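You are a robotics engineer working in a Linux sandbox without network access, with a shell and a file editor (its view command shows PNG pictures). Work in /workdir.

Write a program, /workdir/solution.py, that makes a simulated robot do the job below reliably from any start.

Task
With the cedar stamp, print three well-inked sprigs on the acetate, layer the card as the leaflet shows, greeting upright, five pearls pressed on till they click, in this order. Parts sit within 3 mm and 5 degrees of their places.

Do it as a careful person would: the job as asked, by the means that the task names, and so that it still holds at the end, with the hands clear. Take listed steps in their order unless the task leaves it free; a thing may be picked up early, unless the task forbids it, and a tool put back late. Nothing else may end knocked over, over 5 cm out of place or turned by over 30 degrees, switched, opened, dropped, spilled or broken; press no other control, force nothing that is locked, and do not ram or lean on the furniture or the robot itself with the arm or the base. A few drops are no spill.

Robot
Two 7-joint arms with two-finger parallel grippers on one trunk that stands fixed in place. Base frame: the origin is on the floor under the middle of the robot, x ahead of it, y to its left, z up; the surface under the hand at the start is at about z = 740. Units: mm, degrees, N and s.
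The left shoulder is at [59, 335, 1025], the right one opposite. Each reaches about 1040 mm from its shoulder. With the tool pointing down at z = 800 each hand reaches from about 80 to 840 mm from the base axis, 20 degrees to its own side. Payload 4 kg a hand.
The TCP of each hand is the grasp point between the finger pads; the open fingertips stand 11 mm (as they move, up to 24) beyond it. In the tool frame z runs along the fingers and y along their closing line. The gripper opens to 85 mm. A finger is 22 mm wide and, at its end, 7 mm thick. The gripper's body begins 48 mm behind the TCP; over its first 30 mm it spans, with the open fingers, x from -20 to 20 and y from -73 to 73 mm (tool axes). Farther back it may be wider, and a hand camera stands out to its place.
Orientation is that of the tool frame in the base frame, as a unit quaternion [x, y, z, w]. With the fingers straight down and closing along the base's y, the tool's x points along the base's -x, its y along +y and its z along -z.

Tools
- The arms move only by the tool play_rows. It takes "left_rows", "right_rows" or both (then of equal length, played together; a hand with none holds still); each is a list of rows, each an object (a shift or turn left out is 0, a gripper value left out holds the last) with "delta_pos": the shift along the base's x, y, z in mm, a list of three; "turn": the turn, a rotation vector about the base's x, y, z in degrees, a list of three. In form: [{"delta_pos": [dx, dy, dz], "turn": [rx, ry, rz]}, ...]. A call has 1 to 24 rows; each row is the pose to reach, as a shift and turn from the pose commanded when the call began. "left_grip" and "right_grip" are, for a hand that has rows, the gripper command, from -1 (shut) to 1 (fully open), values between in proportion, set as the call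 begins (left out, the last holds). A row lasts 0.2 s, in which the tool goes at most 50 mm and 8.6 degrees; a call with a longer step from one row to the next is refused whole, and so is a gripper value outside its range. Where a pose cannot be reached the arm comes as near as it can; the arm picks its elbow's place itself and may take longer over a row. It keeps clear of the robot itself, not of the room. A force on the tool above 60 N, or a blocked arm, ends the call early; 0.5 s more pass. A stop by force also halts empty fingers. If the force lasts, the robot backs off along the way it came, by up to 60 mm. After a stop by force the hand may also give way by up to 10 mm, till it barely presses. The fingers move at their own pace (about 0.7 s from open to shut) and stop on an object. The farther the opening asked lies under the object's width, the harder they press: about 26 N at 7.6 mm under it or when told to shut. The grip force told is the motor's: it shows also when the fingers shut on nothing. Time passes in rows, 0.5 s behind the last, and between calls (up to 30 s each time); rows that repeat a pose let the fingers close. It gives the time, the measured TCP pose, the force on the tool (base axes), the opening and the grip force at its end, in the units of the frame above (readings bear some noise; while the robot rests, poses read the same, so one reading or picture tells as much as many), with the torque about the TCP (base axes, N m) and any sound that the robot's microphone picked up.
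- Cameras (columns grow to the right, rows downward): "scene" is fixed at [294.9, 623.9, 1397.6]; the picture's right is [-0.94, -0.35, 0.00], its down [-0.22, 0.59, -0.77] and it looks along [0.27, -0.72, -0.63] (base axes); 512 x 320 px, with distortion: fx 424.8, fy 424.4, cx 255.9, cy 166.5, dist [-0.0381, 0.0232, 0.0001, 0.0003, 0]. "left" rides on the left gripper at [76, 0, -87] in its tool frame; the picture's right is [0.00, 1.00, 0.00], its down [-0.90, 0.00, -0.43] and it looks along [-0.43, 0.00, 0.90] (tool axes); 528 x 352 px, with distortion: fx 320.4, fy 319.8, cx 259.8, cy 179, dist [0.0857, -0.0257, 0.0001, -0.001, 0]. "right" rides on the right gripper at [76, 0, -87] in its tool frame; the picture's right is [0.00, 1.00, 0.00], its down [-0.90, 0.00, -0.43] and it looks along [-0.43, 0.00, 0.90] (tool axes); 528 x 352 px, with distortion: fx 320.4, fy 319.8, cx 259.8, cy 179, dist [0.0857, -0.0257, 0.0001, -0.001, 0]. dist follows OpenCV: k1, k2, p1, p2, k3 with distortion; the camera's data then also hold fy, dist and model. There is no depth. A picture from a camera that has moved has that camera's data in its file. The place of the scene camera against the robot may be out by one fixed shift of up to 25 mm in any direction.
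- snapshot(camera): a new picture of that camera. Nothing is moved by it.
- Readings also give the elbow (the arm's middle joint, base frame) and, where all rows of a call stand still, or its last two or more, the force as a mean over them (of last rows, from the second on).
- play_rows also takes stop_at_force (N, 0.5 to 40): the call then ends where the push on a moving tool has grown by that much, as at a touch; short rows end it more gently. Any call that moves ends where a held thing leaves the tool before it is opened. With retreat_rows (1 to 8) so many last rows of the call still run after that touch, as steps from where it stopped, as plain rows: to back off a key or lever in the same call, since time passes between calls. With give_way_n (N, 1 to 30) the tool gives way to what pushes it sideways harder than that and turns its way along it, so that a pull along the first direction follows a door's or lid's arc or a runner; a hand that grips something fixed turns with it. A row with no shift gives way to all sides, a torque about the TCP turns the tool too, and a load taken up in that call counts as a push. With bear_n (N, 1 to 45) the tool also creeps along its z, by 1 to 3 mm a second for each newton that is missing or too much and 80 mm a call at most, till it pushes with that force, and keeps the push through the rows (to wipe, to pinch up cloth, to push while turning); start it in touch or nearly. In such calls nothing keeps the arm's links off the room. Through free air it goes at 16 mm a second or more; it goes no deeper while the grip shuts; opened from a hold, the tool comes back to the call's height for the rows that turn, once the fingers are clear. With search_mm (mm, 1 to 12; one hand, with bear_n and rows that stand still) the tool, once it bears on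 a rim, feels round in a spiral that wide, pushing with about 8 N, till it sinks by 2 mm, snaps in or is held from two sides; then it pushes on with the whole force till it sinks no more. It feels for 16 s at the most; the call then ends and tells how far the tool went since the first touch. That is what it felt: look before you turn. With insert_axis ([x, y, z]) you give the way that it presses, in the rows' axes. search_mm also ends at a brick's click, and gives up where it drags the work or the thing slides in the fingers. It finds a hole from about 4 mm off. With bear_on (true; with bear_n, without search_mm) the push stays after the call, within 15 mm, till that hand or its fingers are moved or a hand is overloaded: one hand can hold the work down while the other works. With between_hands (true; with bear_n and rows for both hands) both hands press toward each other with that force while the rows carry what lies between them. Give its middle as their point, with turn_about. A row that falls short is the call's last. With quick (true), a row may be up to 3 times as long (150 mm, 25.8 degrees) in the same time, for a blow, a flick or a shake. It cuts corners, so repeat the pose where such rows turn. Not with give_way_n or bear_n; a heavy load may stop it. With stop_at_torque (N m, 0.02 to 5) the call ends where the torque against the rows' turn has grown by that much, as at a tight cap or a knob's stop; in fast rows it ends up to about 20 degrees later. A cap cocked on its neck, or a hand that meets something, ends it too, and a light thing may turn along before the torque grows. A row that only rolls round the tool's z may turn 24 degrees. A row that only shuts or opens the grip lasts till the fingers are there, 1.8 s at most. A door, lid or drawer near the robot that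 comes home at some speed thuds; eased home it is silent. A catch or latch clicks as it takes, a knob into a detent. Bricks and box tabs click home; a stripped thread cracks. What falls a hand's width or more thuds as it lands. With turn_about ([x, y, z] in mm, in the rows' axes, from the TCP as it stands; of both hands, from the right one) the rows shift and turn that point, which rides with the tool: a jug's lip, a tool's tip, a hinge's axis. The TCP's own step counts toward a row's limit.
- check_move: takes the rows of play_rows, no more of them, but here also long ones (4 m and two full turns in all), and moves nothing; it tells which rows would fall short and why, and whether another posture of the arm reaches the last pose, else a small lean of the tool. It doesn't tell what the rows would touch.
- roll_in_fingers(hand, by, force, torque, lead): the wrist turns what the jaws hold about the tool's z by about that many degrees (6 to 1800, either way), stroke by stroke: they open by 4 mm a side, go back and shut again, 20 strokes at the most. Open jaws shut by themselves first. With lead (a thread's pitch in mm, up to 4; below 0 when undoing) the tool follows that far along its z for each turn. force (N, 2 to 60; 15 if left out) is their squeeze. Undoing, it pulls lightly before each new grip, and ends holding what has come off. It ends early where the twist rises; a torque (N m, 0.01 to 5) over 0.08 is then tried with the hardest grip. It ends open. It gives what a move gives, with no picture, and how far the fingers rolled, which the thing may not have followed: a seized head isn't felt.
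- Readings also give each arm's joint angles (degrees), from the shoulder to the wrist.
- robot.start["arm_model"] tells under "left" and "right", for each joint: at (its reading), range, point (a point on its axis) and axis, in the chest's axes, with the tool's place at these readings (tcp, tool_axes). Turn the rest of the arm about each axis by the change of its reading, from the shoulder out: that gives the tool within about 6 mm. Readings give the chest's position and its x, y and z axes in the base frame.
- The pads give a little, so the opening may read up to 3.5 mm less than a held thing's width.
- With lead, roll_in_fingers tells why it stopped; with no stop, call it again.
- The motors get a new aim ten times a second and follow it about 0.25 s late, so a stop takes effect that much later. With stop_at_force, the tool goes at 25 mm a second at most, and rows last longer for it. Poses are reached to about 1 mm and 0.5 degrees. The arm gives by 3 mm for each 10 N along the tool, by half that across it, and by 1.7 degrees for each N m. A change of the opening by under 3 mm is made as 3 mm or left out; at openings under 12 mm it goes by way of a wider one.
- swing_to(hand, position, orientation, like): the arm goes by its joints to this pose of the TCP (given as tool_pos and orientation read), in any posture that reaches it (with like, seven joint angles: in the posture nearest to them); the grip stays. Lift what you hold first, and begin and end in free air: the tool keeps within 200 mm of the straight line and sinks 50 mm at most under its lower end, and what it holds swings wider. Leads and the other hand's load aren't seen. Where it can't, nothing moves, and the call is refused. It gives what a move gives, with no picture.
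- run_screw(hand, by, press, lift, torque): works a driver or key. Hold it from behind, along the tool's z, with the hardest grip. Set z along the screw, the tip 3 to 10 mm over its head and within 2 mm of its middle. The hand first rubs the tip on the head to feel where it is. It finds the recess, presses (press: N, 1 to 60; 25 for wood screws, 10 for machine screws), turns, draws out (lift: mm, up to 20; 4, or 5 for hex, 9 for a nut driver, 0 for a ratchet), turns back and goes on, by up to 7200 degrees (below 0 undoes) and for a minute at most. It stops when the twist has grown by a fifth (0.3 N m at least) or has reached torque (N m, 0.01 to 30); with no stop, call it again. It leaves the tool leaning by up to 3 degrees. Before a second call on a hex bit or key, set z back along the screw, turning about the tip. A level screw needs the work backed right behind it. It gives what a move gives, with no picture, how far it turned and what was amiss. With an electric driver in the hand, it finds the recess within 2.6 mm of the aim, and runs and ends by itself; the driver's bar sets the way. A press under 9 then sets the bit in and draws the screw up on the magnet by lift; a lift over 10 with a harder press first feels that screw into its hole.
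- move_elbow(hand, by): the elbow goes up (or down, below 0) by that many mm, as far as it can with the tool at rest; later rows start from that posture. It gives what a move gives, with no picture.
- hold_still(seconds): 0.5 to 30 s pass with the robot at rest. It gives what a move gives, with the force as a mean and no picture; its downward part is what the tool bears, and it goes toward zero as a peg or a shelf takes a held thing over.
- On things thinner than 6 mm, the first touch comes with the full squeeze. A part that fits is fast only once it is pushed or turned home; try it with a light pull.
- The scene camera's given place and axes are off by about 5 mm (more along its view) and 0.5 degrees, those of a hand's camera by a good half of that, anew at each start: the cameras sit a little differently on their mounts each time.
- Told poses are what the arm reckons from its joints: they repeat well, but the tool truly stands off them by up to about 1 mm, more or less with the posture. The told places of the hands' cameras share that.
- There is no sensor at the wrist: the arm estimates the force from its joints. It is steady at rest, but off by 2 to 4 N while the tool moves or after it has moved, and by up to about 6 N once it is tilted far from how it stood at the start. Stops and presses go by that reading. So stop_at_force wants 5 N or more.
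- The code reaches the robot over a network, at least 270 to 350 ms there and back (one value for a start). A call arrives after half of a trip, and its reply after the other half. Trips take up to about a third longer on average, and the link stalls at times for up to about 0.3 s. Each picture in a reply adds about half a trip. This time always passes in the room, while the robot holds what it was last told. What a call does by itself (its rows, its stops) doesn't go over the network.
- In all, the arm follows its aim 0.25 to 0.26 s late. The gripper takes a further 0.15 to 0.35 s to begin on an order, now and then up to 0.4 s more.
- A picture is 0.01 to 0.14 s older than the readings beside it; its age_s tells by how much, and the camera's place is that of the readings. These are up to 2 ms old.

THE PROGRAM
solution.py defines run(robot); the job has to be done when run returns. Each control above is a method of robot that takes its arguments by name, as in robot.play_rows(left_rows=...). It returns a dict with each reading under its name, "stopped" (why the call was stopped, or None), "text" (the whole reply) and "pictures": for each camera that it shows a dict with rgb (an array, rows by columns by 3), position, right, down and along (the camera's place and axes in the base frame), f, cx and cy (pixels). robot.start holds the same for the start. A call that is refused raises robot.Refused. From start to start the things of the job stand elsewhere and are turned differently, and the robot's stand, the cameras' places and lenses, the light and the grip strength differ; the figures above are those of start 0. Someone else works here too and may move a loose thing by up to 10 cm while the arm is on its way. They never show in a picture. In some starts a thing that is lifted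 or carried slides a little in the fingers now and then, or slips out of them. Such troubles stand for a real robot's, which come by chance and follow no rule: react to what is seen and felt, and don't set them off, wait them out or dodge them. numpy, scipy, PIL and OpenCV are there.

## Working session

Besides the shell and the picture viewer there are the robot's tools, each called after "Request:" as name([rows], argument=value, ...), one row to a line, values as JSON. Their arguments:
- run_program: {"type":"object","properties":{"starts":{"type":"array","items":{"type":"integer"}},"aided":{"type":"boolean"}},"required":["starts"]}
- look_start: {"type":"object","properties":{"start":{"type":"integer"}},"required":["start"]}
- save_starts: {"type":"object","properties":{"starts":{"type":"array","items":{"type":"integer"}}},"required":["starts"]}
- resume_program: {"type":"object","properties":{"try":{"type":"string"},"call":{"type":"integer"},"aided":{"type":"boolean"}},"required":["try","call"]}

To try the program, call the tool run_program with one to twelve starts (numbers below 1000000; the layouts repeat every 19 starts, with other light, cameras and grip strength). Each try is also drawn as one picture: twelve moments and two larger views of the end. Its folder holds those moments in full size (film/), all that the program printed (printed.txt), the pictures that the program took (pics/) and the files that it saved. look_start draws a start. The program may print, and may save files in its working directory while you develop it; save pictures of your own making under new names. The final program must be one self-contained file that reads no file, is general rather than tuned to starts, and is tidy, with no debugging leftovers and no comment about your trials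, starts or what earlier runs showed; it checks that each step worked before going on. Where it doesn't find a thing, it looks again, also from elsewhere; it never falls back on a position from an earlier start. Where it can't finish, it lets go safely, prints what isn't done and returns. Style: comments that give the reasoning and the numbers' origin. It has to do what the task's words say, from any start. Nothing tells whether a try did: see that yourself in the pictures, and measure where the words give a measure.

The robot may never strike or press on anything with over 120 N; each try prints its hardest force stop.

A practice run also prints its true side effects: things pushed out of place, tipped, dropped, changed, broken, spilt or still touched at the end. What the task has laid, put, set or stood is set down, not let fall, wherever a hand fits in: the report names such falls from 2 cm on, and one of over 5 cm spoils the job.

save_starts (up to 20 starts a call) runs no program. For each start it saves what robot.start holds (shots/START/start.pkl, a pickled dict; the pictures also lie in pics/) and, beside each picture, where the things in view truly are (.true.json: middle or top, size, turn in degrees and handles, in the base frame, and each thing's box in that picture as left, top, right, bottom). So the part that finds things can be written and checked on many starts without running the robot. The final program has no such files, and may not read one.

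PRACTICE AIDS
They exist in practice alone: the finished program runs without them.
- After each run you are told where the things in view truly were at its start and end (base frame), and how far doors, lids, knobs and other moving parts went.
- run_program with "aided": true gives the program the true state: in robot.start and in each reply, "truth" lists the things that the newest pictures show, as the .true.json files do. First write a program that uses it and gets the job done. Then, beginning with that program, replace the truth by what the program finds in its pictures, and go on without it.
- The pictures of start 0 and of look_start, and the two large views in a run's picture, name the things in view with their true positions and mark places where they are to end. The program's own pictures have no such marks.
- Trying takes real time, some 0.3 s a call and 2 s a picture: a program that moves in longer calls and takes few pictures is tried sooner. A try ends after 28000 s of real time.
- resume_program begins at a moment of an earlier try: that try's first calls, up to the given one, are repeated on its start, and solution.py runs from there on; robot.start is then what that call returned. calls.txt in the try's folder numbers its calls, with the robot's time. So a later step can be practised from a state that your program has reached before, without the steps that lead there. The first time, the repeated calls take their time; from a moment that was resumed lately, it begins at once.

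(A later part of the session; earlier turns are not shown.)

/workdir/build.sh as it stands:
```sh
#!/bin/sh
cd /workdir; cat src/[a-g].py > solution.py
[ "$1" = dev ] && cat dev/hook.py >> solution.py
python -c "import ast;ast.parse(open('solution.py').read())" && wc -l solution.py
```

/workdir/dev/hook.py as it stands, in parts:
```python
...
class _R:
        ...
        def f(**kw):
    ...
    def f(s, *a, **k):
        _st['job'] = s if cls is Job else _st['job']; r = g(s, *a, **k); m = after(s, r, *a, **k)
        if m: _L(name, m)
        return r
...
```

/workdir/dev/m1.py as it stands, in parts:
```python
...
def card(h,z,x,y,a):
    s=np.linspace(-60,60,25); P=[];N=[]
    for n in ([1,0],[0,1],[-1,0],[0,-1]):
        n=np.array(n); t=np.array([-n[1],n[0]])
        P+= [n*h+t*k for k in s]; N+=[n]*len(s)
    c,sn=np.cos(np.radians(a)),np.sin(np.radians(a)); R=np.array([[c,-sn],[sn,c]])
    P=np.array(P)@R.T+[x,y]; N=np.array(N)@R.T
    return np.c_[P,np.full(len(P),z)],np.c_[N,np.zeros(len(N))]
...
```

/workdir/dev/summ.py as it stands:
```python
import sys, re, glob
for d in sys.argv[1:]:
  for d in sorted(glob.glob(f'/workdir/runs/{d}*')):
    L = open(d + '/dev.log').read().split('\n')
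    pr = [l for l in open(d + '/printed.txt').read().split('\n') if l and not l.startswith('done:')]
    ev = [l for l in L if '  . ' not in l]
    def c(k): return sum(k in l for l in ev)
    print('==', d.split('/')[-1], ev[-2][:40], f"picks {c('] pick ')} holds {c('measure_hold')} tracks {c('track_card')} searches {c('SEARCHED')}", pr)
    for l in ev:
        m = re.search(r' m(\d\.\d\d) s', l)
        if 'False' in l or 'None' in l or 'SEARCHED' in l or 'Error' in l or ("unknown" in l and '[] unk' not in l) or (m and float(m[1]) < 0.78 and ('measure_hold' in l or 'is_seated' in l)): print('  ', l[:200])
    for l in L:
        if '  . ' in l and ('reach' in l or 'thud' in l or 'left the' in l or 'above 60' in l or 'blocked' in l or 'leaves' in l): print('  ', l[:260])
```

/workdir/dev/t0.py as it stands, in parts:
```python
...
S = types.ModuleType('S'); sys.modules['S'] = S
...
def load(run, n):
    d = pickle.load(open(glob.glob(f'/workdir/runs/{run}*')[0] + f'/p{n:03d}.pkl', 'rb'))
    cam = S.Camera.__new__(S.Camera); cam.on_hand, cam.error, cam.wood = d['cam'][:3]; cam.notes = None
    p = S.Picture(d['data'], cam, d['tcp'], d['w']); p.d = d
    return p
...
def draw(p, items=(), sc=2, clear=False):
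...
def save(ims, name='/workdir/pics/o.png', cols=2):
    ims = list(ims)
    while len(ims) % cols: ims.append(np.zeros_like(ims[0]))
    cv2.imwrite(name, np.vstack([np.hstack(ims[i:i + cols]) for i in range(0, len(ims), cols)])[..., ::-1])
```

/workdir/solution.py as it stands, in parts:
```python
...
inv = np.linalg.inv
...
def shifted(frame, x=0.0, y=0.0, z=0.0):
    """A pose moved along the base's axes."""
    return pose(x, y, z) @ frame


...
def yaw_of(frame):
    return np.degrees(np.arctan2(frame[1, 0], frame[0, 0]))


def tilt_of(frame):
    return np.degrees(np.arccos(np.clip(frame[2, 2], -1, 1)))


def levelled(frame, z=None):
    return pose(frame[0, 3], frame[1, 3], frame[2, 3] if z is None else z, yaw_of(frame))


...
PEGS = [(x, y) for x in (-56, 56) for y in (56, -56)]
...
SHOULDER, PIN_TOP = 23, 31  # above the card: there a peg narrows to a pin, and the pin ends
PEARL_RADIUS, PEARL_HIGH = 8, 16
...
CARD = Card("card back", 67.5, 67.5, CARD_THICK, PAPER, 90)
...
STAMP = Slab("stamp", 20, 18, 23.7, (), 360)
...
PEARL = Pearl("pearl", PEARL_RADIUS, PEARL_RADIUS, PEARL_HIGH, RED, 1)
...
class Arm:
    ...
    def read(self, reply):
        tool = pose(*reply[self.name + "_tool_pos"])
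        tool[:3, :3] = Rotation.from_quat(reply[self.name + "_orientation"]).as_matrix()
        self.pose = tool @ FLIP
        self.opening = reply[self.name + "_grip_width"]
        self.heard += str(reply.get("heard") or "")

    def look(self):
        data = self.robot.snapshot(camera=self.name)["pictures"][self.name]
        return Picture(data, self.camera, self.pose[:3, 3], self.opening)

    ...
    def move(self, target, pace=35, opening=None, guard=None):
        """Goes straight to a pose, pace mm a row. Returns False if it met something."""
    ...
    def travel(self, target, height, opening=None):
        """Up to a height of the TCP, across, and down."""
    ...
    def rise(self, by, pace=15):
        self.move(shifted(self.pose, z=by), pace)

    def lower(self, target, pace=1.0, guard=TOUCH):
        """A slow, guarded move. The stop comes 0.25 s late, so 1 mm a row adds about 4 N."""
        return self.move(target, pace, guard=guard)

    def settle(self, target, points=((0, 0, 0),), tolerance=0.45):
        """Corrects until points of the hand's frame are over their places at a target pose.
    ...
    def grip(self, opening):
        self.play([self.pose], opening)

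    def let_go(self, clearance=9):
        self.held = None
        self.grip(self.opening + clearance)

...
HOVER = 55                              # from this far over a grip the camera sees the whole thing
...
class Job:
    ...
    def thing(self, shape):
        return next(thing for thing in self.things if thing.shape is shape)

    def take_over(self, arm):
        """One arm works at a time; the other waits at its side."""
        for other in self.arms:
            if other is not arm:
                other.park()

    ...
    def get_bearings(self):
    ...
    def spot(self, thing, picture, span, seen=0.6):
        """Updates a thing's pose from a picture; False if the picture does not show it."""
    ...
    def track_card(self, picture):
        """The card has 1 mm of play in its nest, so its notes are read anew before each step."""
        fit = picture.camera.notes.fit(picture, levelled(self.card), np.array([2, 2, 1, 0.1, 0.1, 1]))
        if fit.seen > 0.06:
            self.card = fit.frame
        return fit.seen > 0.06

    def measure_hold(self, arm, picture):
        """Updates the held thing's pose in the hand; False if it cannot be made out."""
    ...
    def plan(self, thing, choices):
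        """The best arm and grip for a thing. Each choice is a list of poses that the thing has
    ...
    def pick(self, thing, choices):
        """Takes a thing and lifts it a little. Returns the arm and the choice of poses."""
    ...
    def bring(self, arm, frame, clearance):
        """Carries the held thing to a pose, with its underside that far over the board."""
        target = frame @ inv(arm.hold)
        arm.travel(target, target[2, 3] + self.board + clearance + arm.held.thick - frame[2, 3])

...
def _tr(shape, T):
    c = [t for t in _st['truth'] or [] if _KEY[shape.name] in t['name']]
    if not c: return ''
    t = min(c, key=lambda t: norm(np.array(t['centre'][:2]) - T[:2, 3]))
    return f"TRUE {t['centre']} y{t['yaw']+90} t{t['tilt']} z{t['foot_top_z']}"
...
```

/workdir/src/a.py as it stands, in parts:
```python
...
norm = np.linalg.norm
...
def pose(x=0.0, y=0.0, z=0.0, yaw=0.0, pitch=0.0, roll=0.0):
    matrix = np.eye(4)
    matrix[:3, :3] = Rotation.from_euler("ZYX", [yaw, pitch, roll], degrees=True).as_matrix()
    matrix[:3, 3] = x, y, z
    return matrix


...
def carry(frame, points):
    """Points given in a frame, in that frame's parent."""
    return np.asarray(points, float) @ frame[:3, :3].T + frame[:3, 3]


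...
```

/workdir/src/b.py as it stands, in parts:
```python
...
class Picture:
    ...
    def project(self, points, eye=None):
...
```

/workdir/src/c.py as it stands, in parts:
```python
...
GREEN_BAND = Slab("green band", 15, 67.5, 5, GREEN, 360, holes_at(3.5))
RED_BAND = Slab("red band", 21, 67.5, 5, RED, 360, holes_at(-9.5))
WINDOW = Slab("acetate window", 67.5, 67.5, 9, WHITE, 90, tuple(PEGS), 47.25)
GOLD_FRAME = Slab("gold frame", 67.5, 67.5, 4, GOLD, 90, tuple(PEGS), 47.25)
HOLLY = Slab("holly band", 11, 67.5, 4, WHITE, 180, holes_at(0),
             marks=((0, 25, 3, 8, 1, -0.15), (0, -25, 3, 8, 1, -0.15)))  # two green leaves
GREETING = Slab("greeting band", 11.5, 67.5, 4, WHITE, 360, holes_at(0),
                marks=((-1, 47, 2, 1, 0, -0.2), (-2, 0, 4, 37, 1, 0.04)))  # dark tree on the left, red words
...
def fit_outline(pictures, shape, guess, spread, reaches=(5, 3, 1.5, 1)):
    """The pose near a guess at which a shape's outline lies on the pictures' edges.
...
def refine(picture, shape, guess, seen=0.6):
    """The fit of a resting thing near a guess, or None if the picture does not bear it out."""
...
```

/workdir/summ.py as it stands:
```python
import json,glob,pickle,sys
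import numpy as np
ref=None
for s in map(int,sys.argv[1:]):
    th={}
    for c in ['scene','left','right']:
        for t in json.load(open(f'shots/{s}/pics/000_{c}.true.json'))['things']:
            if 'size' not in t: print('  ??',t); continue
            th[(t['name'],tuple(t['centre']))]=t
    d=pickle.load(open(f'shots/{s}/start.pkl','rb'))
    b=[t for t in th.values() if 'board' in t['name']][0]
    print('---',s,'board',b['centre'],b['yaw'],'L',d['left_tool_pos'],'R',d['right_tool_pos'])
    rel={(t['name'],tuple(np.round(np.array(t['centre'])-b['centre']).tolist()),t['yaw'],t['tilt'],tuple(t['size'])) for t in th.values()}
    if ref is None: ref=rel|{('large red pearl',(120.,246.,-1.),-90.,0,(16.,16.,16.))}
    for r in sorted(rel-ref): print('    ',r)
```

```bash
cd /workdir && python dev/summ.py 016 | cut -c1-210 | awk 'BEGIN{n=0} /^==/{n=0} {if (n++<22) print}'
```

```text
== 016_start0 [807 t1375] END cpu 40.581675599 picks 16 holds 92 tracks 86 searches 0 ['a pearl does not click onto its pin', '1 of the pearls are not on; not done: the pearls']
   [407 t732] press_pearl => False
   [492 t870] press_pearl => False
   [580 t1010] press_pearl => False
   [674 t1156] press_pearl => False
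   [766 t1298] press_pearl => False
== 016_start1 [278 t528] END cpu 32.083143565 picks 6 holds 15 tracks 8 searches 6 ['the holly band could not be gripped; not done: the holly band, the greeting band, the pearls']
   [228 t429] measure_hold holly band False [ -0.45  -0.04 -19.85  89.78   0.1   -4.15] m0.34 s0.74 n186 at [676.46 -91.83 794.13  -0.22] TRUE [676.0, -91.0, 792.0] y0.0 t3 z[782.0, 801.0]
   [228 t429] thread => False
   [236 t442] spot holly band False [742.23 -90.78 763.26  -0.32  -0.35   2.99] m0.14 s0.51 TRUE [742.0, -90.0, 761.0] y0.0 t0 z[755.0, 767.0]
   [239 t446] search SEARCHED holly band
   [241 t448] spot holly band False [744.36 -91.69 755.58  -2.18  11.6   -2.94] m0.34 s0.50 TRUE [742.0, -90.0, 761.0] y0.0 t0 z[755.0, 767.0]
   [244 t452] search SEARCHED holly band
   [250 t467] spot holly band False [742.43 -69.9  741.25  -0.56  -0.46   4.51] m0.64 s0.57 TRUE [742.0, -90.0, 761.0] y0.0 t0 z[755.0, 767.0]
   [253 t471] search SEARCHED holly band
   [255 t474] spot holly band False [744.17 -91.85 755.17  -1.95  11.66  -2.58] m0.38 s0.63 TRUE [742.0, -90.0, 761.0] y0.0 t0 z[755.0, 767.0]
   [258 t478] search SEARCHED holly band
   [261 t486] spot holly band False [743.85 -90.94 755.64  -1.93  11.81  -2.56] m0.61 s0.57 TRUE [742.0, -90.0, 761.0] y0.0 t0 z[755.0, 767.0]
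   [265 t495] search SEARCHED holly band
   [268 t503] spot holly band False [747.74 -96.33 747.66  -1.58   9.66  -2.14] m0.46 s1.00 TRUE [742.0, -90.0, 761.0] y0.0 t0 z[755.0, 767.0]
   [272 t511] search SEARCHED holly band
   [275 t519] spot holly band False [744.26 -91.39 755.55  -2.12  11.7   -2.84] m0.66 s0.61 TRUE [742.0, -90.0, 761.0] y0.0 t0 z[755.0, 767.0]
== 016_start2 [195 t375] END cpu 23.429051503 picks 8 holds 13 tracks 0 searches 7 ['the stamp could not be brought to print; not done: the sprigs, the green band, the red band, the acetate window, the gold fra
   [47 t119] spot ink pad False [566.93 437.46 745.03  -0.18   0.     0.  ] m0.28 s0.85 TRUE [565.0, 440.0, 748.0] y0.0 t0 z[740.0, 755.0]
   [47 t119] ink => False
   [55 t133] search SEARCHED ink pad
   [67 t153] spot ink pad False [565.65 439.44 745.05  -0.2    0.     0.  ] m0.15 s0.86 TRUE [565.0, 440.0, 748.0] y0.0 t0 z[740.0, 755.0]
   [67 t153] ink => False
   [75 t168] search SEARCHED ink pad
   [86 t186] spot ink pad False [565.48 439.45 745.11  -0.17   0.     0.  ] m0.14 s0.87 TRUE [565.0, 440.0, 748.0] y0.0 t0 z[740.0, 755.0]
   [86 t186] ink => False
   [94 t201] search SEARCHED ink pad
   [106 t220] spot ink pad False [565.58 390.81 744.62   0.19   0.     0.  ] m0.10 s0.12 TRUE [565.0, 440.0, 748.0] y0.0 t0 z[740.0, 755.0]
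   [106 t220] ink => False
   [114 t234] search SEARCHED ink pad
   [128 t258] spot ink pad False [579.58 403.16 745.13  89.77   0.     0.  ] m0.09 s0.82 TRUE [565.0, 440.0, 748.0] y0.0 t0 z[740.0, 755.0]
   [128 t258] ink => False
   [136 t275] search SEARCHED ink pad
   [148 t294] spot ink pad False [565.13 389.02 744.3   -0.16   0.     0.  ] m0.92 s0.26 TRUE [565.0, 440.0, 748.0] y0.0 t0 z[740.0, 755.0]
   [148 t294] ink => False
   [156 t308] search SEARCHED ink pad
   [168 t326] spot ink pad False [565.43 391.81 744.54   0.21   0.     0.  ] m0.84 s0.51 TRUE [565.0, 440.0, 748.0] y0.0 t0 z[740.0, 755.0]
   [168 t326] ink => False
   [176 t339] search SEARCHED ink pad
== 016_start3 [203 t368] END cpu 19.930388364 picks 8 holds 10 tracks 0 searches 5 ['the stamp could not be brought to print; not done: the sprigs, the green band, the red band, the acetate window, the gold fra
   [47 t115] spot ink pad False [564.97 436.65 744.89   0.18   0.     0.  ] m0.51 s0.85 TRUE [565.0, 440.0, 748.0] y0.0 t0 z[740.0, 755.0]
   [47 t115] ink => False
   [55 t127] search SEARCHED ink pad
   [65 t142] spot ink pad False [564.44 438.2  744.92   0.19   0.     0.  ] m0.26 s0.86 TRUE [565.0, 440.0, 748.0] y0.0 t0 z[740.0, 755.0]
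   [65 t142] ink => False
   [73 t156] search SEARCHED ink pad
   [83 t172] spot ink pad False [565.02 437.64 744.81   0.17   0.     0.  ] m0.23 s0.86 TRUE [565.0, 440.0, 748.0] y0.0 t0 z[740.0, 755.0]
   [83 t172] ink => False
   [91 t185] search SEARCHED ink pad
   [102 t203] ink => False
   [117 t226] spot ink pad False [579.3  402.98 744.69 -89.77   0.     0.  ] m0.84 s0.85 TRUE [565.0, 440.0, 748.0] y0.0 t0 z[740.0, 755.0]
   [117 t226] ink => False
   [125 t238] search SEARCHED ink pad
   [136 t254] ink => False
   [151 t277] spot ink pad False [551.36 403.25 744.59 -89.6    0.     0.  ] m0.78 s0.85 TRUE [565.0, 440.0, 748.0] y0.0 t0 z[740.0, 755.0]
   [151 t277] ink => False
   [159 t290] search SEARCHED ink pad
   [196 t354] spot ink pad False [565.55 438.85 744.42   0.28   0.     0.  ] m0.58 s0.52 TRUE [565.0, 439.0, 748.0] y0.0 t0 z[740.0, 755.0]
   [196 t354] ink => False
```

```bash
cd /workdir && grep -v '  \. ' runs/016_start0/dev.log | awk '/^\[(3[2-9][0-9]|40[0-9]) /' | cut -c1-200 | head -40; echo; awk '/^\[(22[0-9]|23[0-3]) /' runs/016_start1/dev.log | cut -c1-220; grep -v '  \. ' runs/016_start2/dev.log | awk '/^\[(4[0-9]|5[0-9]) /' | cut -c1-200
```

```text
[321 t605] pick pearl hold [  2.99  -0.17 -13.65 -15.41  15.58  -4.1 ]
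[325 t609] look 52 left
[325 t609] measure_hold pearl True [  4.02  -0.13 -13.46 -15.41  15.57  -4.1 ] m1.00 s0.42 n174 at [677.08 -90.18 803.78 -15.12] TRUE [674.0, -90.0, 797.0] y-15.0 t1 z[789.0, 805.0]
[325 t609] track_card True [622.56 -90.82 750.59  -0.     0.     0.01] m0.51 s0.34
[332 t619] look 53 left
[332 t619] measure_hold pearl True [  3.97  -0.13 -13.38 -15.41  15.56  -4.1 ] m1.00 s0.42 n175 at [676.53 -88.98 802.95 -14.83] TRUE [674.0, -89.0, 796.0] y-15.0 t1 z[788.0, 804.0]
[332 t619] track_card True [622.18 -90.84 750.55  -0.04   0.01   0.01] m0.51 s0.34
[339 t628] look 54 left
[339 t628] measure_hold pearl True [  3.93  -0.13 -13.32 -15.41  15.55  -4.09] m1.00 s0.42 n176 at [676.68 -88.95 803.71 -14.94] TRUE [674.0, -89.0, 796.0] y-15.0 t1 z[788.0, 805.0]
[339 t628] track_card True [622.42 -90.82 751.01  -0.04  -0.     0.  ] m0.52 s0.35
[344 t636] look 55 left
[344 t636] measure_hold pearl True [  3.97  -0.13 -13.37 -15.41  15.54  -4.09] m1.00 s0.42 n177 at [677.57 -89.45 804.29 -14.95] TRUE [675.0, -89.0, 797.0] y-16.0 t1 z[789.0, 805.0]
[344 t636] track_card True [622.33 -90.96 751.25  -0.02   0.     0.01] m0.54 s0.35
[349 t644] look 56 left
[349 t644] measure_hold pearl True [  3.93  -0.13 -13.33 -15.41  15.53  -4.08] m1.00 s0.42 n178 at [677.03 -88.92 804.06 -15.31] TRUE [674.0, -89.0, 797.0] y-16.0 t1 z[789.0, 805.0]
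[349 t644] track_card True [622.68 -90.86 750.79  -0.03   0.     0.02] m0.52 s0.35
[356 t654] look 57 left
[356 t654] measure_hold pearl True [  3.98  -0.13 -13.38 -15.41  15.52  -4.08] m1.00 s0.42 n179 at [676.11 -89.65 803.4  -14.87] TRUE [674.0, -89.0, 796.0] y-16.0 t1 z[788.0, 805.0]
[356 t654] track_card True [622.36 -91.05 750.88  -0.04   0.     0.01] m0.51 s0.34
[361 t662] look 58 left
[361 t662] measure_hold pearl True [  4.03  -0.14 -13.46 -15.41  15.51  -4.07] m1.00 s0.42 n180 at [676.9  -90.72 803.73 -15.23] TRUE [674.0, -90.0, 797.0] y-16.0 t1 z[789.0, 805.0]
[361 t662] track_card True [622.44 -91.23 751.02  -0.04   0.     0.01] m0.52 s0.35
[365 t669] look 59 left
[365 t669] measure_hold pearl True [  4.03  -0.13 -13.45 -15.41  15.5   -4.06] m1.00 s0.42 n181 at [677.06 -89.94 803.36 -15.23] TRUE [674.0, -90.0, 797.0] y-16.0 t1 z[788.0, 805.0]
[365 t669] track_card True [622.49 -90.81 750.84  -0.02   0.     0.01] m0.52 s0.35
[371 t678] look 60 left
[371 t678] measure_hold pearl True [  3.97  -0.15 -13.37 -15.41  15.5   -4.06] m1.00 s0.42 n182 at [677.71 -88.68 803.35 -15.21] TRUE [675.0, -88.0, 796.0] y-16.0 t1 z[788.0, 804.0]
[371 t678] track_card True [622.52 -91.25 750.92  -0.01   0.01   0.01] m0.52 s0.34
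[376 t686] look 61 left
[376 t686] measure_hold pearl True [  3.99  -0.13 -13.41 -15.41  15.49  -4.05] m1.00 s0.42 n183 at [676.84 -89.39 803.52 -14.73] TRUE [674.0, -89.0, 797.0] y-16.0 t1 z[789.0, 805.0]
[376 t686] track_card True [622.32 -91.28 750.76  -0.05   0.01   0.01] m0.52 s0.35
[384 t697] look 62 left
[384 t697] measure_hold pearl True [  4.01  -0.14 -13.42 -15.41  15.48  -4.05] m1.00 s0.42 n184 at [675.46 -88.86 803.31 -15.21] TRUE [673.0, -89.0, 797.0] y-16.0 t1 z[789.0, 805.0]
[384 t697] track_card True [622.3  -90.85 750.52  -0.03   0.01   0.01] m0.53 s0.37
[390 t706] look 63 left
[390 t706] measure_hold pearl True [  4.01  -0.13 -13.42 -15.41  15.47  -4.05] m1.00 s0.42 n185 at [675.24 -89.23 804.2  -15.28] TRUE [673.0, -89.0, 797.0] y-17.0 t1 z[789.0, 805.0]
[390 t706] track_card True [622.5  -91.03 751.33  -0.03  -0.01   0.01] m0.52 s0.37
[395 t714] look 64 left
[395 t714] measure_hold pearl True [  4.    -0.14 -13.4  -15.41  15.46  -4.04] m1.00 s0.42 n186 at [675.85 -90.52 804.53 -14.79] TRUE [673.0, -90.0, 797.0] y-16.0 t1 z[789.0, 805.0]
[395 t714] track_card True [622.52 -91.14 751.2   -0.03   0.     0.  ] m0.50 s0.34

[220 t419]   . r 2 {'right_grip': -0.19999999999999996} [741.5, -90.8, 837.4] F [-0.7, 0.3, -0.2] w 34.5 0.0 J7 69.2 
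[221 t419] look 37 right
[221 t419] spot holly band True [742.75 -90.77 763.15  -0.16  -0.45   2.75] m0.94 s1.00 TRUE [742.0, -90.0, 761.0] y0.0 t0 z[755.0, 767.0]
[222 t421]   . r 3  [743.2, -93.3, 793.9] F [0.5, -0.2, 0.7] w 34.5 0.1 J7 73.1 
[223 t424]   . r 8 {'stop_at_force': 6} [742.6, -93.6, 782.8] F [-1.0, 0.5, 1.0] w 34.5 0.0 J7 73.4 
[224 t426]   . r 1 {'right_grip': -1.0} [742.6, -93.6, 782.8] F [-1.0, 0.6, 1.1] w 19.6 40.8 J7 73.4 
[225 t427]   . r 3  [742.5, -93.7, 795.0] F [-1.7, -0.9, -0.3] w 18.4 40.7 J7 73.3 ['heard: crack']
[225 t427] pick holly band hold [ -0.45  -0.04 -19.85  89.78   0.1   -4.15]
[226 t428]   . r 1  [742.2, -93.8, 812.4] F [-0.2, -0.9, -1.0] w 18.4 40.8 J7 73.2 
[227 t429]   . r 2  [676.5, -93.7, 813.9] F [1.2, -0.7, -0.9] w 17.9 41.0 J7 69.7 
[228 t429] look 38 right
[228 t429] measure_hold holly band False [ -0.45  -0.04 -19.85  89.78   0.1   -4.15] m0.34 s0.74 n186 at [676.46 -91.83 794.13  -0.22] TRUE [676.0, -91.0, 792.0] y0.0 t3 z[782.0, 801.0]
[228 t429] thread => False
[229 t431]   . r 1  [676.4, -93.7, 817.3] F [1.0, -1.3, -1.6] w 17.9 40.6 J7 69.6 
[230 t433]   . r 2  [743.3, -93.4, 816.7] F [-1.3, -1.6, -0.3] w 17.9 41.0 J7 72.9 
[231 t434]   . r 1  [743.5, -92.5, 793.2] F [-0.4, -2.4, 3.5] w 17.9 40.7 J7 73.3 
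[232 t437]   . r 20 {'stop_at_force': 6} [742.1, -93.7, 782.9] F [-0.5, -0.5, 1.0] w 17.9 41.4 J7 73.3 ["stopped in row 15 (right hand): the force on the tool changed by as much as was asked; the commanded pose now lies 
[233 t439]   . r 1 {'right_grip': -0.29647058823529415} [742.1, -93.7, 782.8] F [-0.2, -0.5, 0.5] w 29.7 0.0 J7 73.3 
[43 t115] pick stamp hold [ -0.19  -0.41 -11.27 179.68   0.16  -0.16]
[44 t115] look 14 left
[44 t115] learn_label => True
[47 t119] look 15 left
[47 t119] measure_hold stamp True [   0.86   -0.08  -11.71 -179.35    0.16   -0.2 ] m1.00 s1.00 n89 at [566.9  437.02 796.   -90.07] TRUE [567.0, 437.0, 785.0] y-1.0 t1 z[773.0, 798.0]
[47 t119] spot ink pad False [566.93 437.46 745.03  -0.18   0.     0.  ] m0.28 s0.85 TRUE [565.0, 440.0, 748.0] y0.0 t0 z[740.0, 755.0]
[47 t119] ink => False
[55 t133] look 16 left
[55 t133] spot ink pad True [565.65 439.44 745.05  -0.2    0.     0.  ] m1.50 s1.00 TRUE [565.0, 440.0, 748.0] y0.0 t0 z[740.0, 755.0]
[55 t133] search SEARCHED ink pad
[55 t133] plan stamp left [  0.     0.    11.18 180.     0.     0.  ]
[55 t133] plan stamp left [  0.     0.    11.18 180.     0.     0.  ]
[57 t136] look 17 left
[57 t136] spot stamp True [644.88 330.72 769.42 -89.96   0.     0.  ] m1.00 s1.00 TRUE [645.0, 331.0, 758.0] y-1.0 t0 z[746.0, 770.0]
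[57 t136] plan stamp left [  0.     0.    11.18 180.     0.     0.  ]
[59 t138] look 18 left
[59 t138] spot stamp True [645.42 330.3  769.48 -90.32   0.     0.  ] m1.00 s1.00 TRUE [645.0, 331.0, 758.0] y-1.0 t0 z[746.0, 770.0]
```

```bash
cd /workdir && grep -h "is_seated holly\|spot holly" runs/016_start0/dev.log | cut -c1-200; for s in 0 1 2 3; do grep -m1 "grip': -1" runs/016_start$s/dev.log | cut -c1-140; done; cd dev; cat > u4.py <<'EOF'
from t0 import *
ims=[]
p=load('016_start2',15); ims.append(draw(p,[(S.PAD,S.pose(565.6,439.5,745),(255,0,255))],1.5,True))
p=load('016_start3',15); ims.append(draw(p,[(S.PAD,S.pose(565.6,439.5,745),(255,0,255))],1.5,False))
p=load('016_start1',37); ims.append(draw(p,[(S.HOLLY,S.pose(742.75,-90.77,763.15,-.16,-.45,2.75),(255,0,255))],1.5))
p=load('016_start0',52); ims.append(draw(p,[(S.PEARL,p.hand@p.d['hold'],(0,255,255))],1.5))
save(ims)
EOF
python u4.py
```

```text
[37 t81] spot holly band True [741.18 -90.08 760.96  -0.35  -2.3   -2.51] m1.00 s1.00 TRUE [742.0, -90.0, 761.0] y0.0 t0 z[755.0, 767.0]
[243 t465] spot holly band True [741.87 -90.08 761.46  -0.06  -0.49   2.68] m0.96 s1.00 TRUE [742.0, -90.0, 761.0] y0.0 t0 z[755.0, 767.0]
[260 t491] is_seated holly band True [-0.27  0.51  2.56  0.1  -0.1   2.08] m0.99 s1.00 TRUE [677.0, -91.0, 775.0] y0.0 t0 z[769.0, 781.0]
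[20 t43]   . r 9 {'right_grip': -1.0} [621.6, -89.7, 818.3] F [-0.7, -0.7, 0.1] w 0.0 20.9 J7 62.4 
[20 t43]   . r 8 {'right_grip': -1.0} [621.7, -90.7, 818.2] F [0.8, -2.5, 0.2] w 0.0 32.8 J7 63.2 
[20 t52]   . r 8 {'right_grip': -1.0} [616.7, 56.1, 824.8] F [0.3, 0.4, 1.7] w 0.0 20.4 J7 55.6 
[20 t50]   . r 9 {'right_grip': -1.0} [616.5, 60.9, 822.9] F [-2.0, 1.6, 0.8] w 0.0 35.2 J7 56.5 
```

View /workdir/pics/o.png

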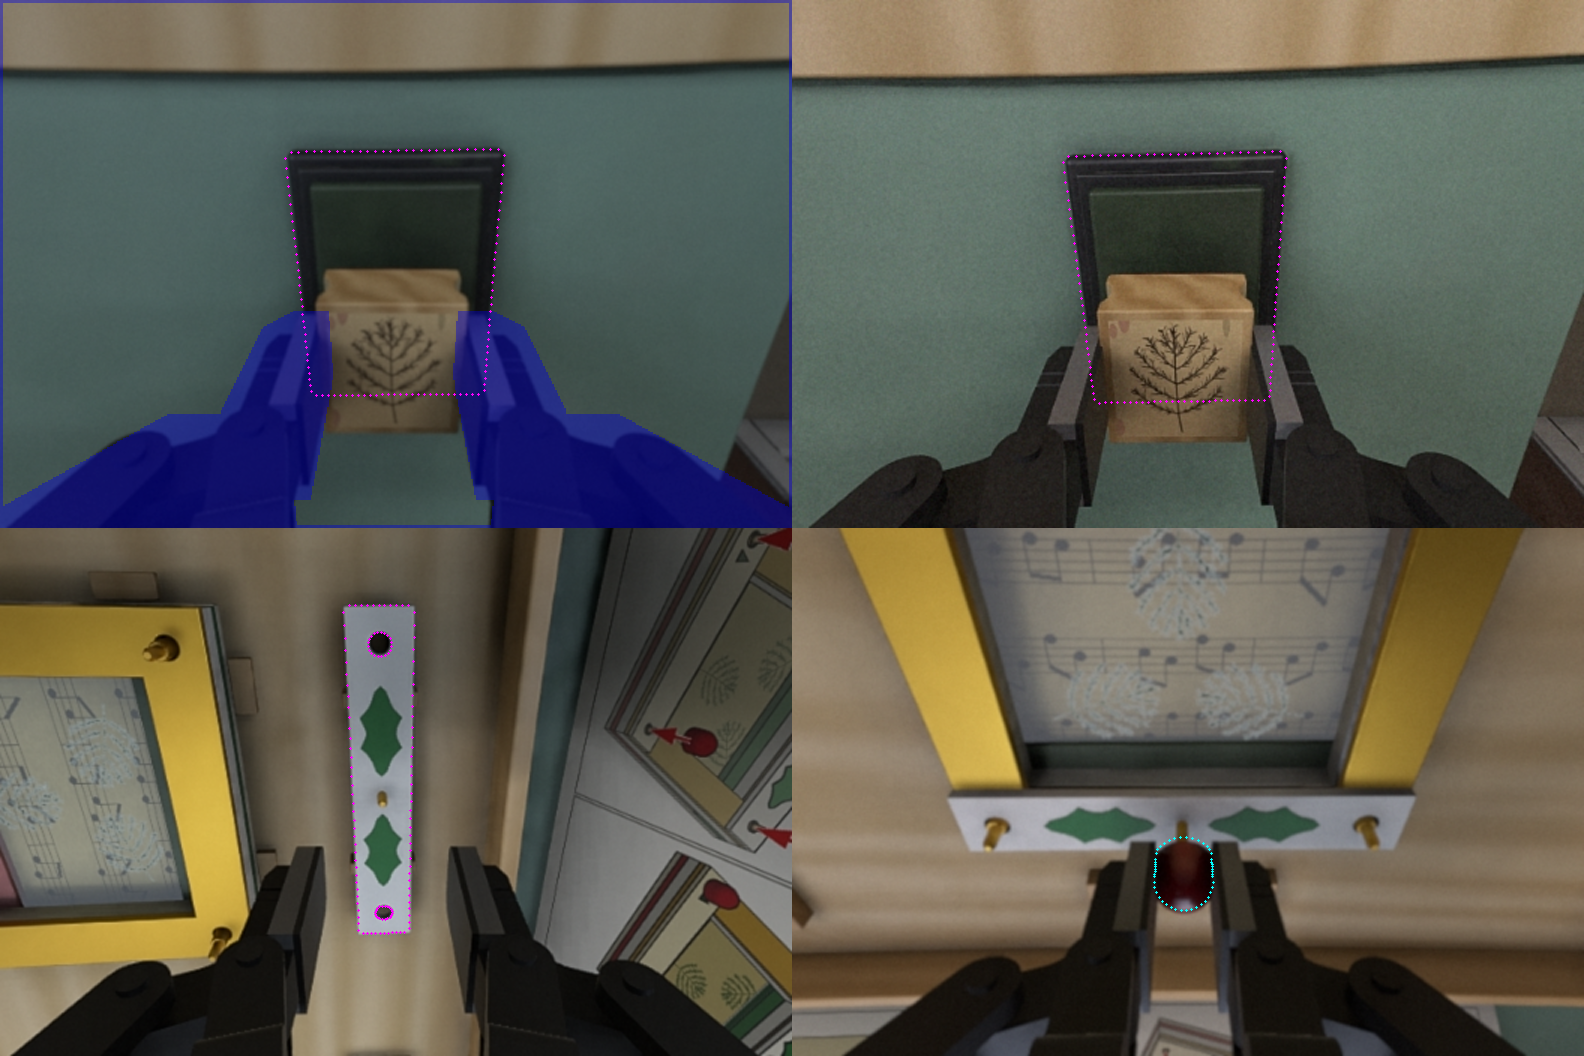

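```bash
cd /workdir && cat > dev/x_pearl.py <<'EOF'

def _exp(self):
    self.get_bearings()
    pearls = [t for t in self.things if t.shape is PEARL]
    offs = [(2.5, 0), (0, -2), (-2.5, 1.5), (1.5, 1)]
    for k, (x, y) in enumerate(PEGS):
        pearl = max(pearls, key=lambda thing: (thing.known, thing.frame[0, 3] * (1 if x > 0 else -1) - abs(thing.frame[1, 3] - self.card[1, 3]) / 9)); pearls.remove(pearl)
        place = pose(x, y, SHOULDER + PEARL_HIGH)
        arm, (goal,) = self.pick(pearl, [[self.card @ place @ pose(yaw=yaw)] for yaw in range(0, 360, 15)])
        place = place @ pose(yaw=yaw_of(goal) - yaw_of(self.card))
        self.bring(arm, self.card @ pose(z=14) @ place, 48)
        p = arm.look(); self.measure_hold(arm, p); self.track_card(p)
        at = lambda h: self.card @ pose(*offs[k], h) @ place @ inv(arm.hold)
        arm.settle(at(11), [arm.hold[:3, 3]]); arm.heard = ''
        arm.lower(at(-2), 0.8); z0 = arm.pose[:3, 3] - at(0)[:3, 3]
        o = arm.robot.play_rows(**{arm.name + '_rows': [{}] * 5, 'bear_n': 13, 'search_mm': 4, 'insert_axis': [0, 0, -1]}); arm.read(o)
        print(k, offs[k], 'lean %.0f' % tilt_of(arm.pose), z0, arm.pose[:3, 3] - at(0)[:3, 3], arm.heard, 't', o['clock'], [l for l in o['text'].split('\n') if not l.startswith(('left_', 'right_', 'chest', 'clock'))])
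        arm.look(); print('  ', _tr(PEARL, arm.pose @ arm.hold), _tr(CARD, self.card))
        arm.let_go(); arm.rise(HOVER)
    arm, _ = self.pick(self.thing(STAMP), [[self.thing(STAMP).frame]])
    arm.lower(shifted(arm.pose, z=-20)); arm.held = None
    for w in (33.5, 32, 30, 28, 26, 22, 0):
        arm.grip(48); arm.grip(w); o = _st['o']; a = o[arm.name + '_finger_force']; arm.grip(None); o = _st['o']
        print('ask', w, 'w', arm.opening, 'F', a, o[arm.name + '_finger_force'])
    arm.grip(48); arm.rise(HOVER)
Job.run = _exp
EOF
./build.sh dev; cat dev/x_pearl.py >> solution.py
```

```text
1336 solution.py
```

Request:
run_program(starts=[1,2], aided=true)

```text
start 1: the program ran to its end; ended at 316 s after 148 calls; force stops 0; side effects: none; picture: runs/017_start1/film.png
truly, at the start (base frame, mm): cedar stamp middle [670.0, 165.0, 758.0], turned -90.0 degrees; framed acetate window middle [540.0, 110.0, 750.0], turned -90.0 degrees; red ribbon band middle [660.0, -290.0, 757.0], turned -90.0 degrees; green spacer band middle [738.0, -290.0, 757.0], turned -90.0 degrees; gold card frame middle [540.0, -290.0, 757.0], turned -90.0 degrees; cream greeting band middle [495.0, -90.0, 757.0], turned -90.0 degrees; white holly band middle [742.0, -90.0, 761.0], turned -90.0 degrees; large red pearl middle [740.0, 40.0, 754.0], turned -90.0 degrees; large red pearl middle [675.0, 40.0, 754.0], turned -90.0 degrees; large red pearl middle [740.0, 98.0, 754.0], turned -90.0 degrees; large red pearl middle [675.0, 98.0, 754.0], turned -90.0 degrees; large red pearl middle [699.0, 294.0, 748.0], turned -145.0 degrees; music paper card back middle [620.0, -90.0, 764.0], turned -90.0 degrees; card project board middle [620.0, -90.0,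 755.0], turned -90.0 degrees; green ink pad middle [565.0, 290.0, 748.0], turned -90.0 degrees; card leaflet middle [914.0, -98.0, 873.0], turned -92.0 degrees
truly, at the end (base frame, mm): cedar stamp middle [670.0, 164.0, 758.0], turned -89.0 degrees; framed acetate window middle [540.0, 110.0, 750.0], turned -90.0 degrees; red ribbon band middle [660.0, -290.0, 757.0], turned -90.0 degrees; green spacer band middle [738.0, -290.0, 757.0], turned -90.0 degrees; gold card frame middle [540.0, -290.0, 757.0], turned -90.0 degrees; cream greeting band middle [495.0, -90.0, 757.0], turned -90.0 degrees; white holly band middle [742.0, -90.0, 761.0], turned -90.0 degrees; large red pearl middle [675.0, -34.0, 782.0], turned 18.0 degrees; large red pearl middle [563.0, -34.0, 782.0], turned -15.0 degrees; large red pearl middle [675.0, -146.0, 782.0], turned 0.0 degrees; large red pearl middle [563.0, -146.0, 782.0], turned 16.0 degrees; large red pearl middle [699.0, 294.0, 748.0], turned -145.0 degrees; red napkin middle [564.0, -545.0, 757.0], its own corners [[629.0, -448.0, 745.0], [587.0, -514.0, 740.0], [487.0, -640.0, 741.0], [609.0, -533.0, 778.0]], 28% lying open; green ink pad middle [565.0, 290.0, 748.0], turned -90.0 degrees; folded cream t-shirt middle [773.0, -543.0, 771.0], turned -89.0 degrees; folded cream t-shirt middle [766.0, -538.0, 750.0], turned -91.0 degrees
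0 (2.5, 0) lean 0 [ 0.47 -0.14  7.21] [-3.83  1.26 -0.69] snap t 125.4 ["left joints allow a turn about the tool's z of: [190.0, -220.0]", 'the left tool went since the first touch: [-4.6, 1.4, -7.6]', 'heard: snap', 'stopped in row 5 (left hand): it sank and bears again, or is held from two sides; the commanded pose is now the measured one']
   TRUE [563.0, -33.0, 782.0] y75.0 t1 z[774.0, 790.0] TRUE [619.0, -89.0, 764.0] y0.0 t0 z[746.0, 782.0]
1 (0, -2) lean 1 [ 0.01 -0.62  7.33] [ 0.81  1.88 -0.37] snap t 161.3 ["left joints allow a turn about the tool's z of: [270.0, -100.0]", 'the left tool went since the first touch: [0.6, 2.5, -7.7]', 'heard: snap', 'stopped in row 5 (left hand): it sank and bears again, or is held from two sides; the commanded pose is now the measured one']
   TRUE [565.0, -145.0, 782.0] y106.0 t0 z[774.0, 790.0] TRUE [621.0, -89.0, 764.0] y0.0 t0 z[746.0, 782.0]
2 (-2.5, 1.5) lean 8 [ 0.47 -0.36  7.18] [ 0.57 -2.86 -0.52] snap t 212.2 ["right joints allow a turn about the tool's z of: [70.0, -330.0]", 'the right tool went since the first touch: [-0.2, -3.1, -7.7]', 'heard: snap', 'stopped in row 5 (right hand): it sank and bears again, or is held from two sides; the commanded pose is now the measured one']
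   TRUE [675.0, -35.0, 782.0] y108.0 t0 z[774.0, 790.0] TRUE [619.0, -91.0, 764.0] y0.0 t0 z[746.0, 782.0]
3 (1.5, 1) lean 27 [ 0.6   0.4  -0.32] [-0.6  -1.6  -8.32]  t 250.0 ["right joints allow a turn about the tool's z of: [300.0, -70.0]", 'the right tool went since the first touch: [-1.5, -1.8, -7.7]', 'stopped in row 5 (right hand): it sank and bears again, or is held from two sides; the commanded pose is now the measured one']
   TRUE [675.0, -147.0, 782.0] y90.0 t7 z[773.0, 791.0] TRUE [619.0, -90.0, 764.0] y0.0 t0 z[746.0, 782.0]
ask 33.5 w 36.1 F 7.0 7.4
ask 32 w 36.1 F 12.2 12.4
ask 30 w 36.1 F 20.5 19.8
ask 28 w 36.1 F 32.1 32.1
ask 26 w 36.1 F 36.1 36.4
ask 22 w 36.1 F 41.3 41.5
ask 0 w 36.1 F 40.3 40.1

start 2: the program ran to its end; ended at 315 s after 144 calls; force stops 0; side effects: none; picture: runs/017_start2/film.png
truly, at the start (base frame, mm): cedar stamp middle [670.0, 315.0, 758.0], turned -90.0 degrees; framed acetate window middle [540.0, 260.0, 750.0], turned -90.0 degrees; red ribbon band middle [660.0, -140.0, 757.0], turned -90.0 degrees; green spacer band middle [738.0, -140.0, 757.0], turned -90.0 degrees; gold card frame middle [540.0, -140.0, 757.0], turned -90.0 degrees; cream greeting band middle [495.0, 60.0, 757.0], turned -90.0 degrees; white holly band middle [717.0, 84.0, 757.0], turned -86.0 degrees; large red pearl middle [740.0, 190.0, 754.0], turned -90.0 degrees; large red pearl middle [675.0, 190.0, 754.0], turned -90.0 degrees; large red pearl middle [740.0, 248.0, 754.0], turned -90.0 degrees; large red pearl middle [675.0, 248.0, 754.0], turned -90.0 degrees; large red pearl middle [740.0, 306.0, 754.0], turned -90.0 degrees; green ink pad middle [565.0, 440.0, 748.0], turned -90.0 degrees; music paper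 card back middle [620.0, 60.0, 764.0], turned -90.0 degrees; card project board middle [620.0, 60.0, 755.0], turned -90.0 degrees
truly, at the end (base frame, mm): cedar stamp middle [670.0, 315.0, 758.0], turned -89.0 degrees; framed acetate window middle [540.0, 260.0, 750.0], turned -90.0 degrees; red ribbon band middle [660.0, -140.0, 757.0], turned -90.0 degrees; green spacer band middle [738.0, -140.0, 757.0], turned -90.0 degrees; gold card frame middle [540.0, -140.0, 757.0], turned -90.0 degrees; cream greeting band middle [495.0, 60.0, 757.0], turned -90.0 degrees; white holly band middle [717.0, 84.0, 757.0], turned -86.0 degrees; large red pearl middle [675.0, 117.0, 782.0], turned 119.0 degrees; large red pearl middle [572.0, 110.0, 759.0], turned -114.0 degrees; large red pearl middle [675.0, 5.0, 782.0], turned 150.0 degrees; large red pearl middle [563.0, 5.0, 782.0], turned -75.0 degrees; large red pearl middle [740.0, 306.0, 754.0], turned -90.0 degrees; red napkin middle [564.0, -395.0, 757.0], its own corners [[630.0, -298.0, 745.0], [587.0, -364.0, 740.0], [487.0, -490.0, 741.0], [609.0, -383.0, 778.0]], 28% lying open; green ink pad middle [565.0, 440.0, 748.0], turned -90.0 degrees; folded cream t-shirt middle [773.0, -393.0, 771.0], turned -89.0 degrees; folded cream t-shirt middle [767.0, -388.0, 750.0], turned -91.0 degrees
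0 (2.5, 0) lean 0 [ 0.39 -0.68  6.36] [  4.39  -4.78 -23.94]  t 145.1 ["left joints allow a turn about the tool's z of: [190.0, -240.0]", 'the left tool went since the first touch: [3.7, -4.4, -30.0]', 'stopped in row 5 (left hand): it sank and bears again, or is held from two sides; the commanded pose is now the measured one']
   TRUE [572.0, 110.0, 760.0] y-24.0 t8 z[751.0, 769.0] TRUE [619.0, 61.0, 764.0] y0.0 t0 z[746.0, 782.0]
1 (0, -2) lean 0 [0.45 0.03 0.28] [ 1.75  1.23 -1.12] snap t 178.0 ["left joints allow a turn about the tool's z of: [280.0, -130.0]", 'the left tool went since the first touch: [1.0, 1.4, -1.0]', 'heard: snap', 'stopped in row 5 (left hand): it sank and bears again, or is held from two sides; the commanded pose is now the measured one']
   TRUE [565.0, 4.0, 782.0] y15.0 t1 z[774.0, 790.0] TRUE [621.0, 60.0, 764.0] y0.0 t0 z[746.0, 782.0]
2 (-2.5, 1.5) lean 0 [ 0.23 -0.33  6.78] [ 1.03 -0.93 -1.12] snap t 214.2 ["left joints allow a turn about the tool's z of: [80.0, -320.0]", 'the left tool went since the first touch: [0.3, -0.5, -7.8]', 'heard: snap', 'stopped in row 5 (left hand): it sank and bears again, or is held from two sides; the commanded pose is now the measured one']
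   TRUE [675.0, 117.0, 782.0] y209.0 t0 z[774.0, 790.0] TRUE [620.0, 60.0, 764.0] y0.0 t0 z[746.0, 782.0]
3 (1.5, 1) lean 5 [ 0.65 -0.25  6.5 ] [-2.65 -1.65 -1.4 ] snap t 250.3 ["left joints allow a turn about the tool's z of: [320.0, -60.0]", 'the left tool went since the first touch: [-3.1, -1.4, -7.7]', 'heard: snap', 'stopped in row 5 (left hand): it sank and bears again, or is held from two sides; the commanded pose is now the measured one']
   TRUE [675.0, 5.0, 782.0] y240.0 t1 z[774.0, 790.0] TRUE [619.0, 61.0, 764.0] y0.0 t0 z[746.0, 782.0]
ask 33.5 w 36.0 F 3.7 3.9
ask 32 w 36.0 F 9.0 9.2
ask 30 w 36.0 F 14.4 14.2
ask 28 w 36.0 F 19.2 19.3
ask 26 w 36.0 F 22.3 22.4
ask 22 w 36.0 F 25.1 25.3
ask 0 w 36.0 F 24.7 24.7
```

```bash
cd /workdir && sed -i 's/HOLLY = Slab("holly band", 11,/HOLLY = Slab("holly band", 11.5,/' src/c.py && cat > dev/x_grip.py <<'EOF'

def _exp(self):
    self.get_bearings()
    for shape in (HOLLY, GREETING, GREEN_BAND, GOLD_FRAME, WINDOW, RED_BAND):
        th = self.thing(shape)
        arm, grip, width, _ = self.plan(th, [[th.frame]])
        self.take_over(arm)
        arm.travel(shifted(th.frame @ grip, z=HOVER), self.board + 80, width + 12)
        self.spot(th, arm.look(), 130, 0.45)
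        th.frame = levelled(th.frame, 746 + shape.thick + (0 if shape is WINDOW else 9))
        arm.move(shifted(th.frame @ grip, z=12)); arm.settle(shifted(th.frame @ grip, z=10)); arm.lower(th.frame @ grip)
        res = []
        for u in (2.5, 3.5, 4.5, 5.5, 6.5, 7.5, 9, 12):
            arm.heard = ''
            arm.grip(width + 6); arm.grip(width - u); arm.grip(None); o = _st['o']
            res.append((u, arm.opening, o[arm.name + '_finger_force'], arm.heard))
            if shape is HOLLY: arm.look()
        print(shape.name, width, ' '.join(f'{u}:{w}/{f}{h}' for u, w, f, h in res))
        arm.grip(width + 12); arm.rise(HOVER)
Job.run = _exp
EOF
./build.sh dev; cat dev/x_grip.py >> solution.py; grep -ho "w 0.0 [0-9.]*" runs/010*/printed.txt | sort | uniq -c | head
```

```text
1336 solution.py
      1 w 0.0 14.8
      1 w 0.0 17.8
      1 w 0.0 18.1
      1 w 0.0 18.3
      2 w 0.0 19.5
      2 w 0.0 19.6
      2 w 0.0 24.7
      1 w 0.0 24.8
      1 w 0.0 24.9
      1 w 0.0 27.6
```

Request:
run_program(starts=[1], aided=true)

```text
start 1: the program ran to its end; ended at 393 s after 249 calls; force stops 0; side effects: none; picture: runs/018_start1/film.png
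truly, at the start (base frame, mm): cedar stamp middle [670.0, 165.0, 758.0], turned -90.0 degrees; framed acetate window middle [540.0, 110.0, 750.0], turned -90.0 degrees; red ribbon band middle [660.0, -290.0, 757.0], turned -90.0 degrees; green spacer band middle [738.0, -290.0, 757.0], turned -90.0 degrees; gold card frame middle [540.0, -290.0, 757.0], turned -90.0 degrees; cream greeting band middle [495.0, -90.0, 757.0], turned -90.0 degrees; white holly band middle [742.0, -90.0, 761.0], turned -90.0 degrees; large red pearl middle [740.0, 40.0, 754.0], turned -90.0 degrees; large red pearl middle [675.0, 40.0, 754.0], turned -90.0 degrees; large red pearl middle [740.0, 98.0, 754.0], turned -90.0 degrees; large red pearl middle [675.0, 98.0, 754.0], turned -90.0 degrees; large red pearl middle [699.0, 294.0, 748.0], turned -145.0 degrees; music paper card back middle [620.0, -90.0, 764.0], turned -90.0 degrees; card project board middle [620.0, -90.0, 755.0], turned -90.0 degrees; green ink pad middle [565.0, 290.0, 748.0], turned -90.0 degrees; card leaflet middle [914.0, -98.0, 873.0], turned -92.0 degrees
truly, at the end (base frame, mm): cedar stamp middle [670.0, 165.0, 758.0], turned -90.0 degrees; framed acetate window middle [541.0, 110.0, 750.0], turned -90.0 degrees; red ribbon band middle [660.0, -290.0, 757.0], turned -90.0 degrees; green spacer band middle [738.0, -290.0, 757.0], turned -90.0 degrees; gold card frame middle [539.0, -290.0, 757.0], turned -90.0 degrees; cream greeting band middle [495.0, -90.0, 757.0], turned -90.0 degrees; white holly band middle [742.0, -89.0, 761.0], turned -90.0 degrees; large red pearl middle [740.0, 40.0, 754.0], turned -90.0 degrees; large red pearl middle [675.0, 40.0, 754.0], turned -90.0 degrees; large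 red pearl middle [740.0, 98.0, 754.0], turned -90.0 degrees; large red pearl middle [675.0, 98.0, 754.0], turned -90.0 degrees; large red pearl middle [699.0, 294.0, 748.0], turned -145.0 degrees; red napkin middle [564.0, -545.0, 757.0], its own corners [[629.0, -448.0, 745.0], [587.0, -514.0, 740.0], [487.0, -640.0, 741.0], [609.0, -533.0, 778.0]], 28% lying open; green ink pad middle [565.0, 290.0, 748.0], turned -90.0 degrees; folded cream t-shirt middle [773.0, -543.0, 771.0], turned -89.0 degrees; folded cream t-shirt middle [766.0, -538.0, 750.0], turned -91.0 degrees
holly band 23.0 2.5:22.8/6.2 3.5:22.3/10.2 4.5:22.3/14.7 5.5:22.3/19.7 6.5:22.3/23.4 7.5:22.1/25.8 9:21.6/24.4 12:20.0/33.9
greeting band 23.0 2.5:22.8/6.8 3.5:22.8/11.5 4.5:22.8/16.0 5.5:22.8/20.4 6.5:22.8/24.5 7.5:22.8/24.7 9:22.8/32.4 12:22.8/40.7
green band 30 2.5:29.9/7.0 3.5:29.9/11.8 4.5:29.9/15.6 5.5:29.9/19.7 6.5:29.9/24.0 7.5:29.9/24.1 9:29.9/32.2 12:29.9/40.4
gold frame 20.25 2.5:20.5/9.1 3.5:20.5/11.5 4.5:20.5/16.1 5.5:20.5/20.1 6.5:20.5/24.0 7.5:20.5/28.3 9:20.5/31.7 12:20.5/41.5
acetate window 20.25 2.5:20.5/8.5 3.5:20.5/11.4 4.5:20.5/15.7 5.5:20.5/19.6 6.5:20.5/24.0 7.5:20.5/27.7 9:20.5/33.0 12:20.5/40.6
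red band 42 2.5:42.1/9.3 3.5:42.1/11.4 4.5:42.1/15.7 5.5:42.1/19.8 6.5:42.1/23.9 7.5:42.1/24.0 9:42.1/35.7 12:42.1/40.7
```

```bash
cd /workdir/dev; cat > u5.py <<'EOF'
from t0 import *
ims=[]
for run,n in (('016_start0',52),('013',60),('013',62),('013',59),('013',61),('013',63)):
    p=load(run,n)
    if p.d['held']: g=p.hand@p.d['hold']; f=S.fit_outline([p],S.PEARL,g,np.array([2, 2, 0.7, 0.3, 0.3, 0.1]), (3, 1.5, 1))
    else:
        c=min((t['centre'] for t in p.d['truth'] if 'pearl' in t['name']),key=lambda c:S.norm(np.array(c[:2])-p.hand[:2,3])); f=S.refine(p,S.PEARL,S.pose(c[0],c[1],762),0.3)
    p.d['data']['rgb']=(255*(p.d['data']['rgb']/255.)**0.6).astype(np.uint8)
    im=draw(p,[(S.PEARL,f.frame,(0,255,255))],6)
    c=(p.project(S.carry(f.frame,[0,0,-8]))*6).astype(int)
    ims.append(im[c[1]-230:c[1]+230,c[0]-230:c[0]+230])
save(ims,cols=3)
EOF
python u5.py
```

```text
(no output)
```

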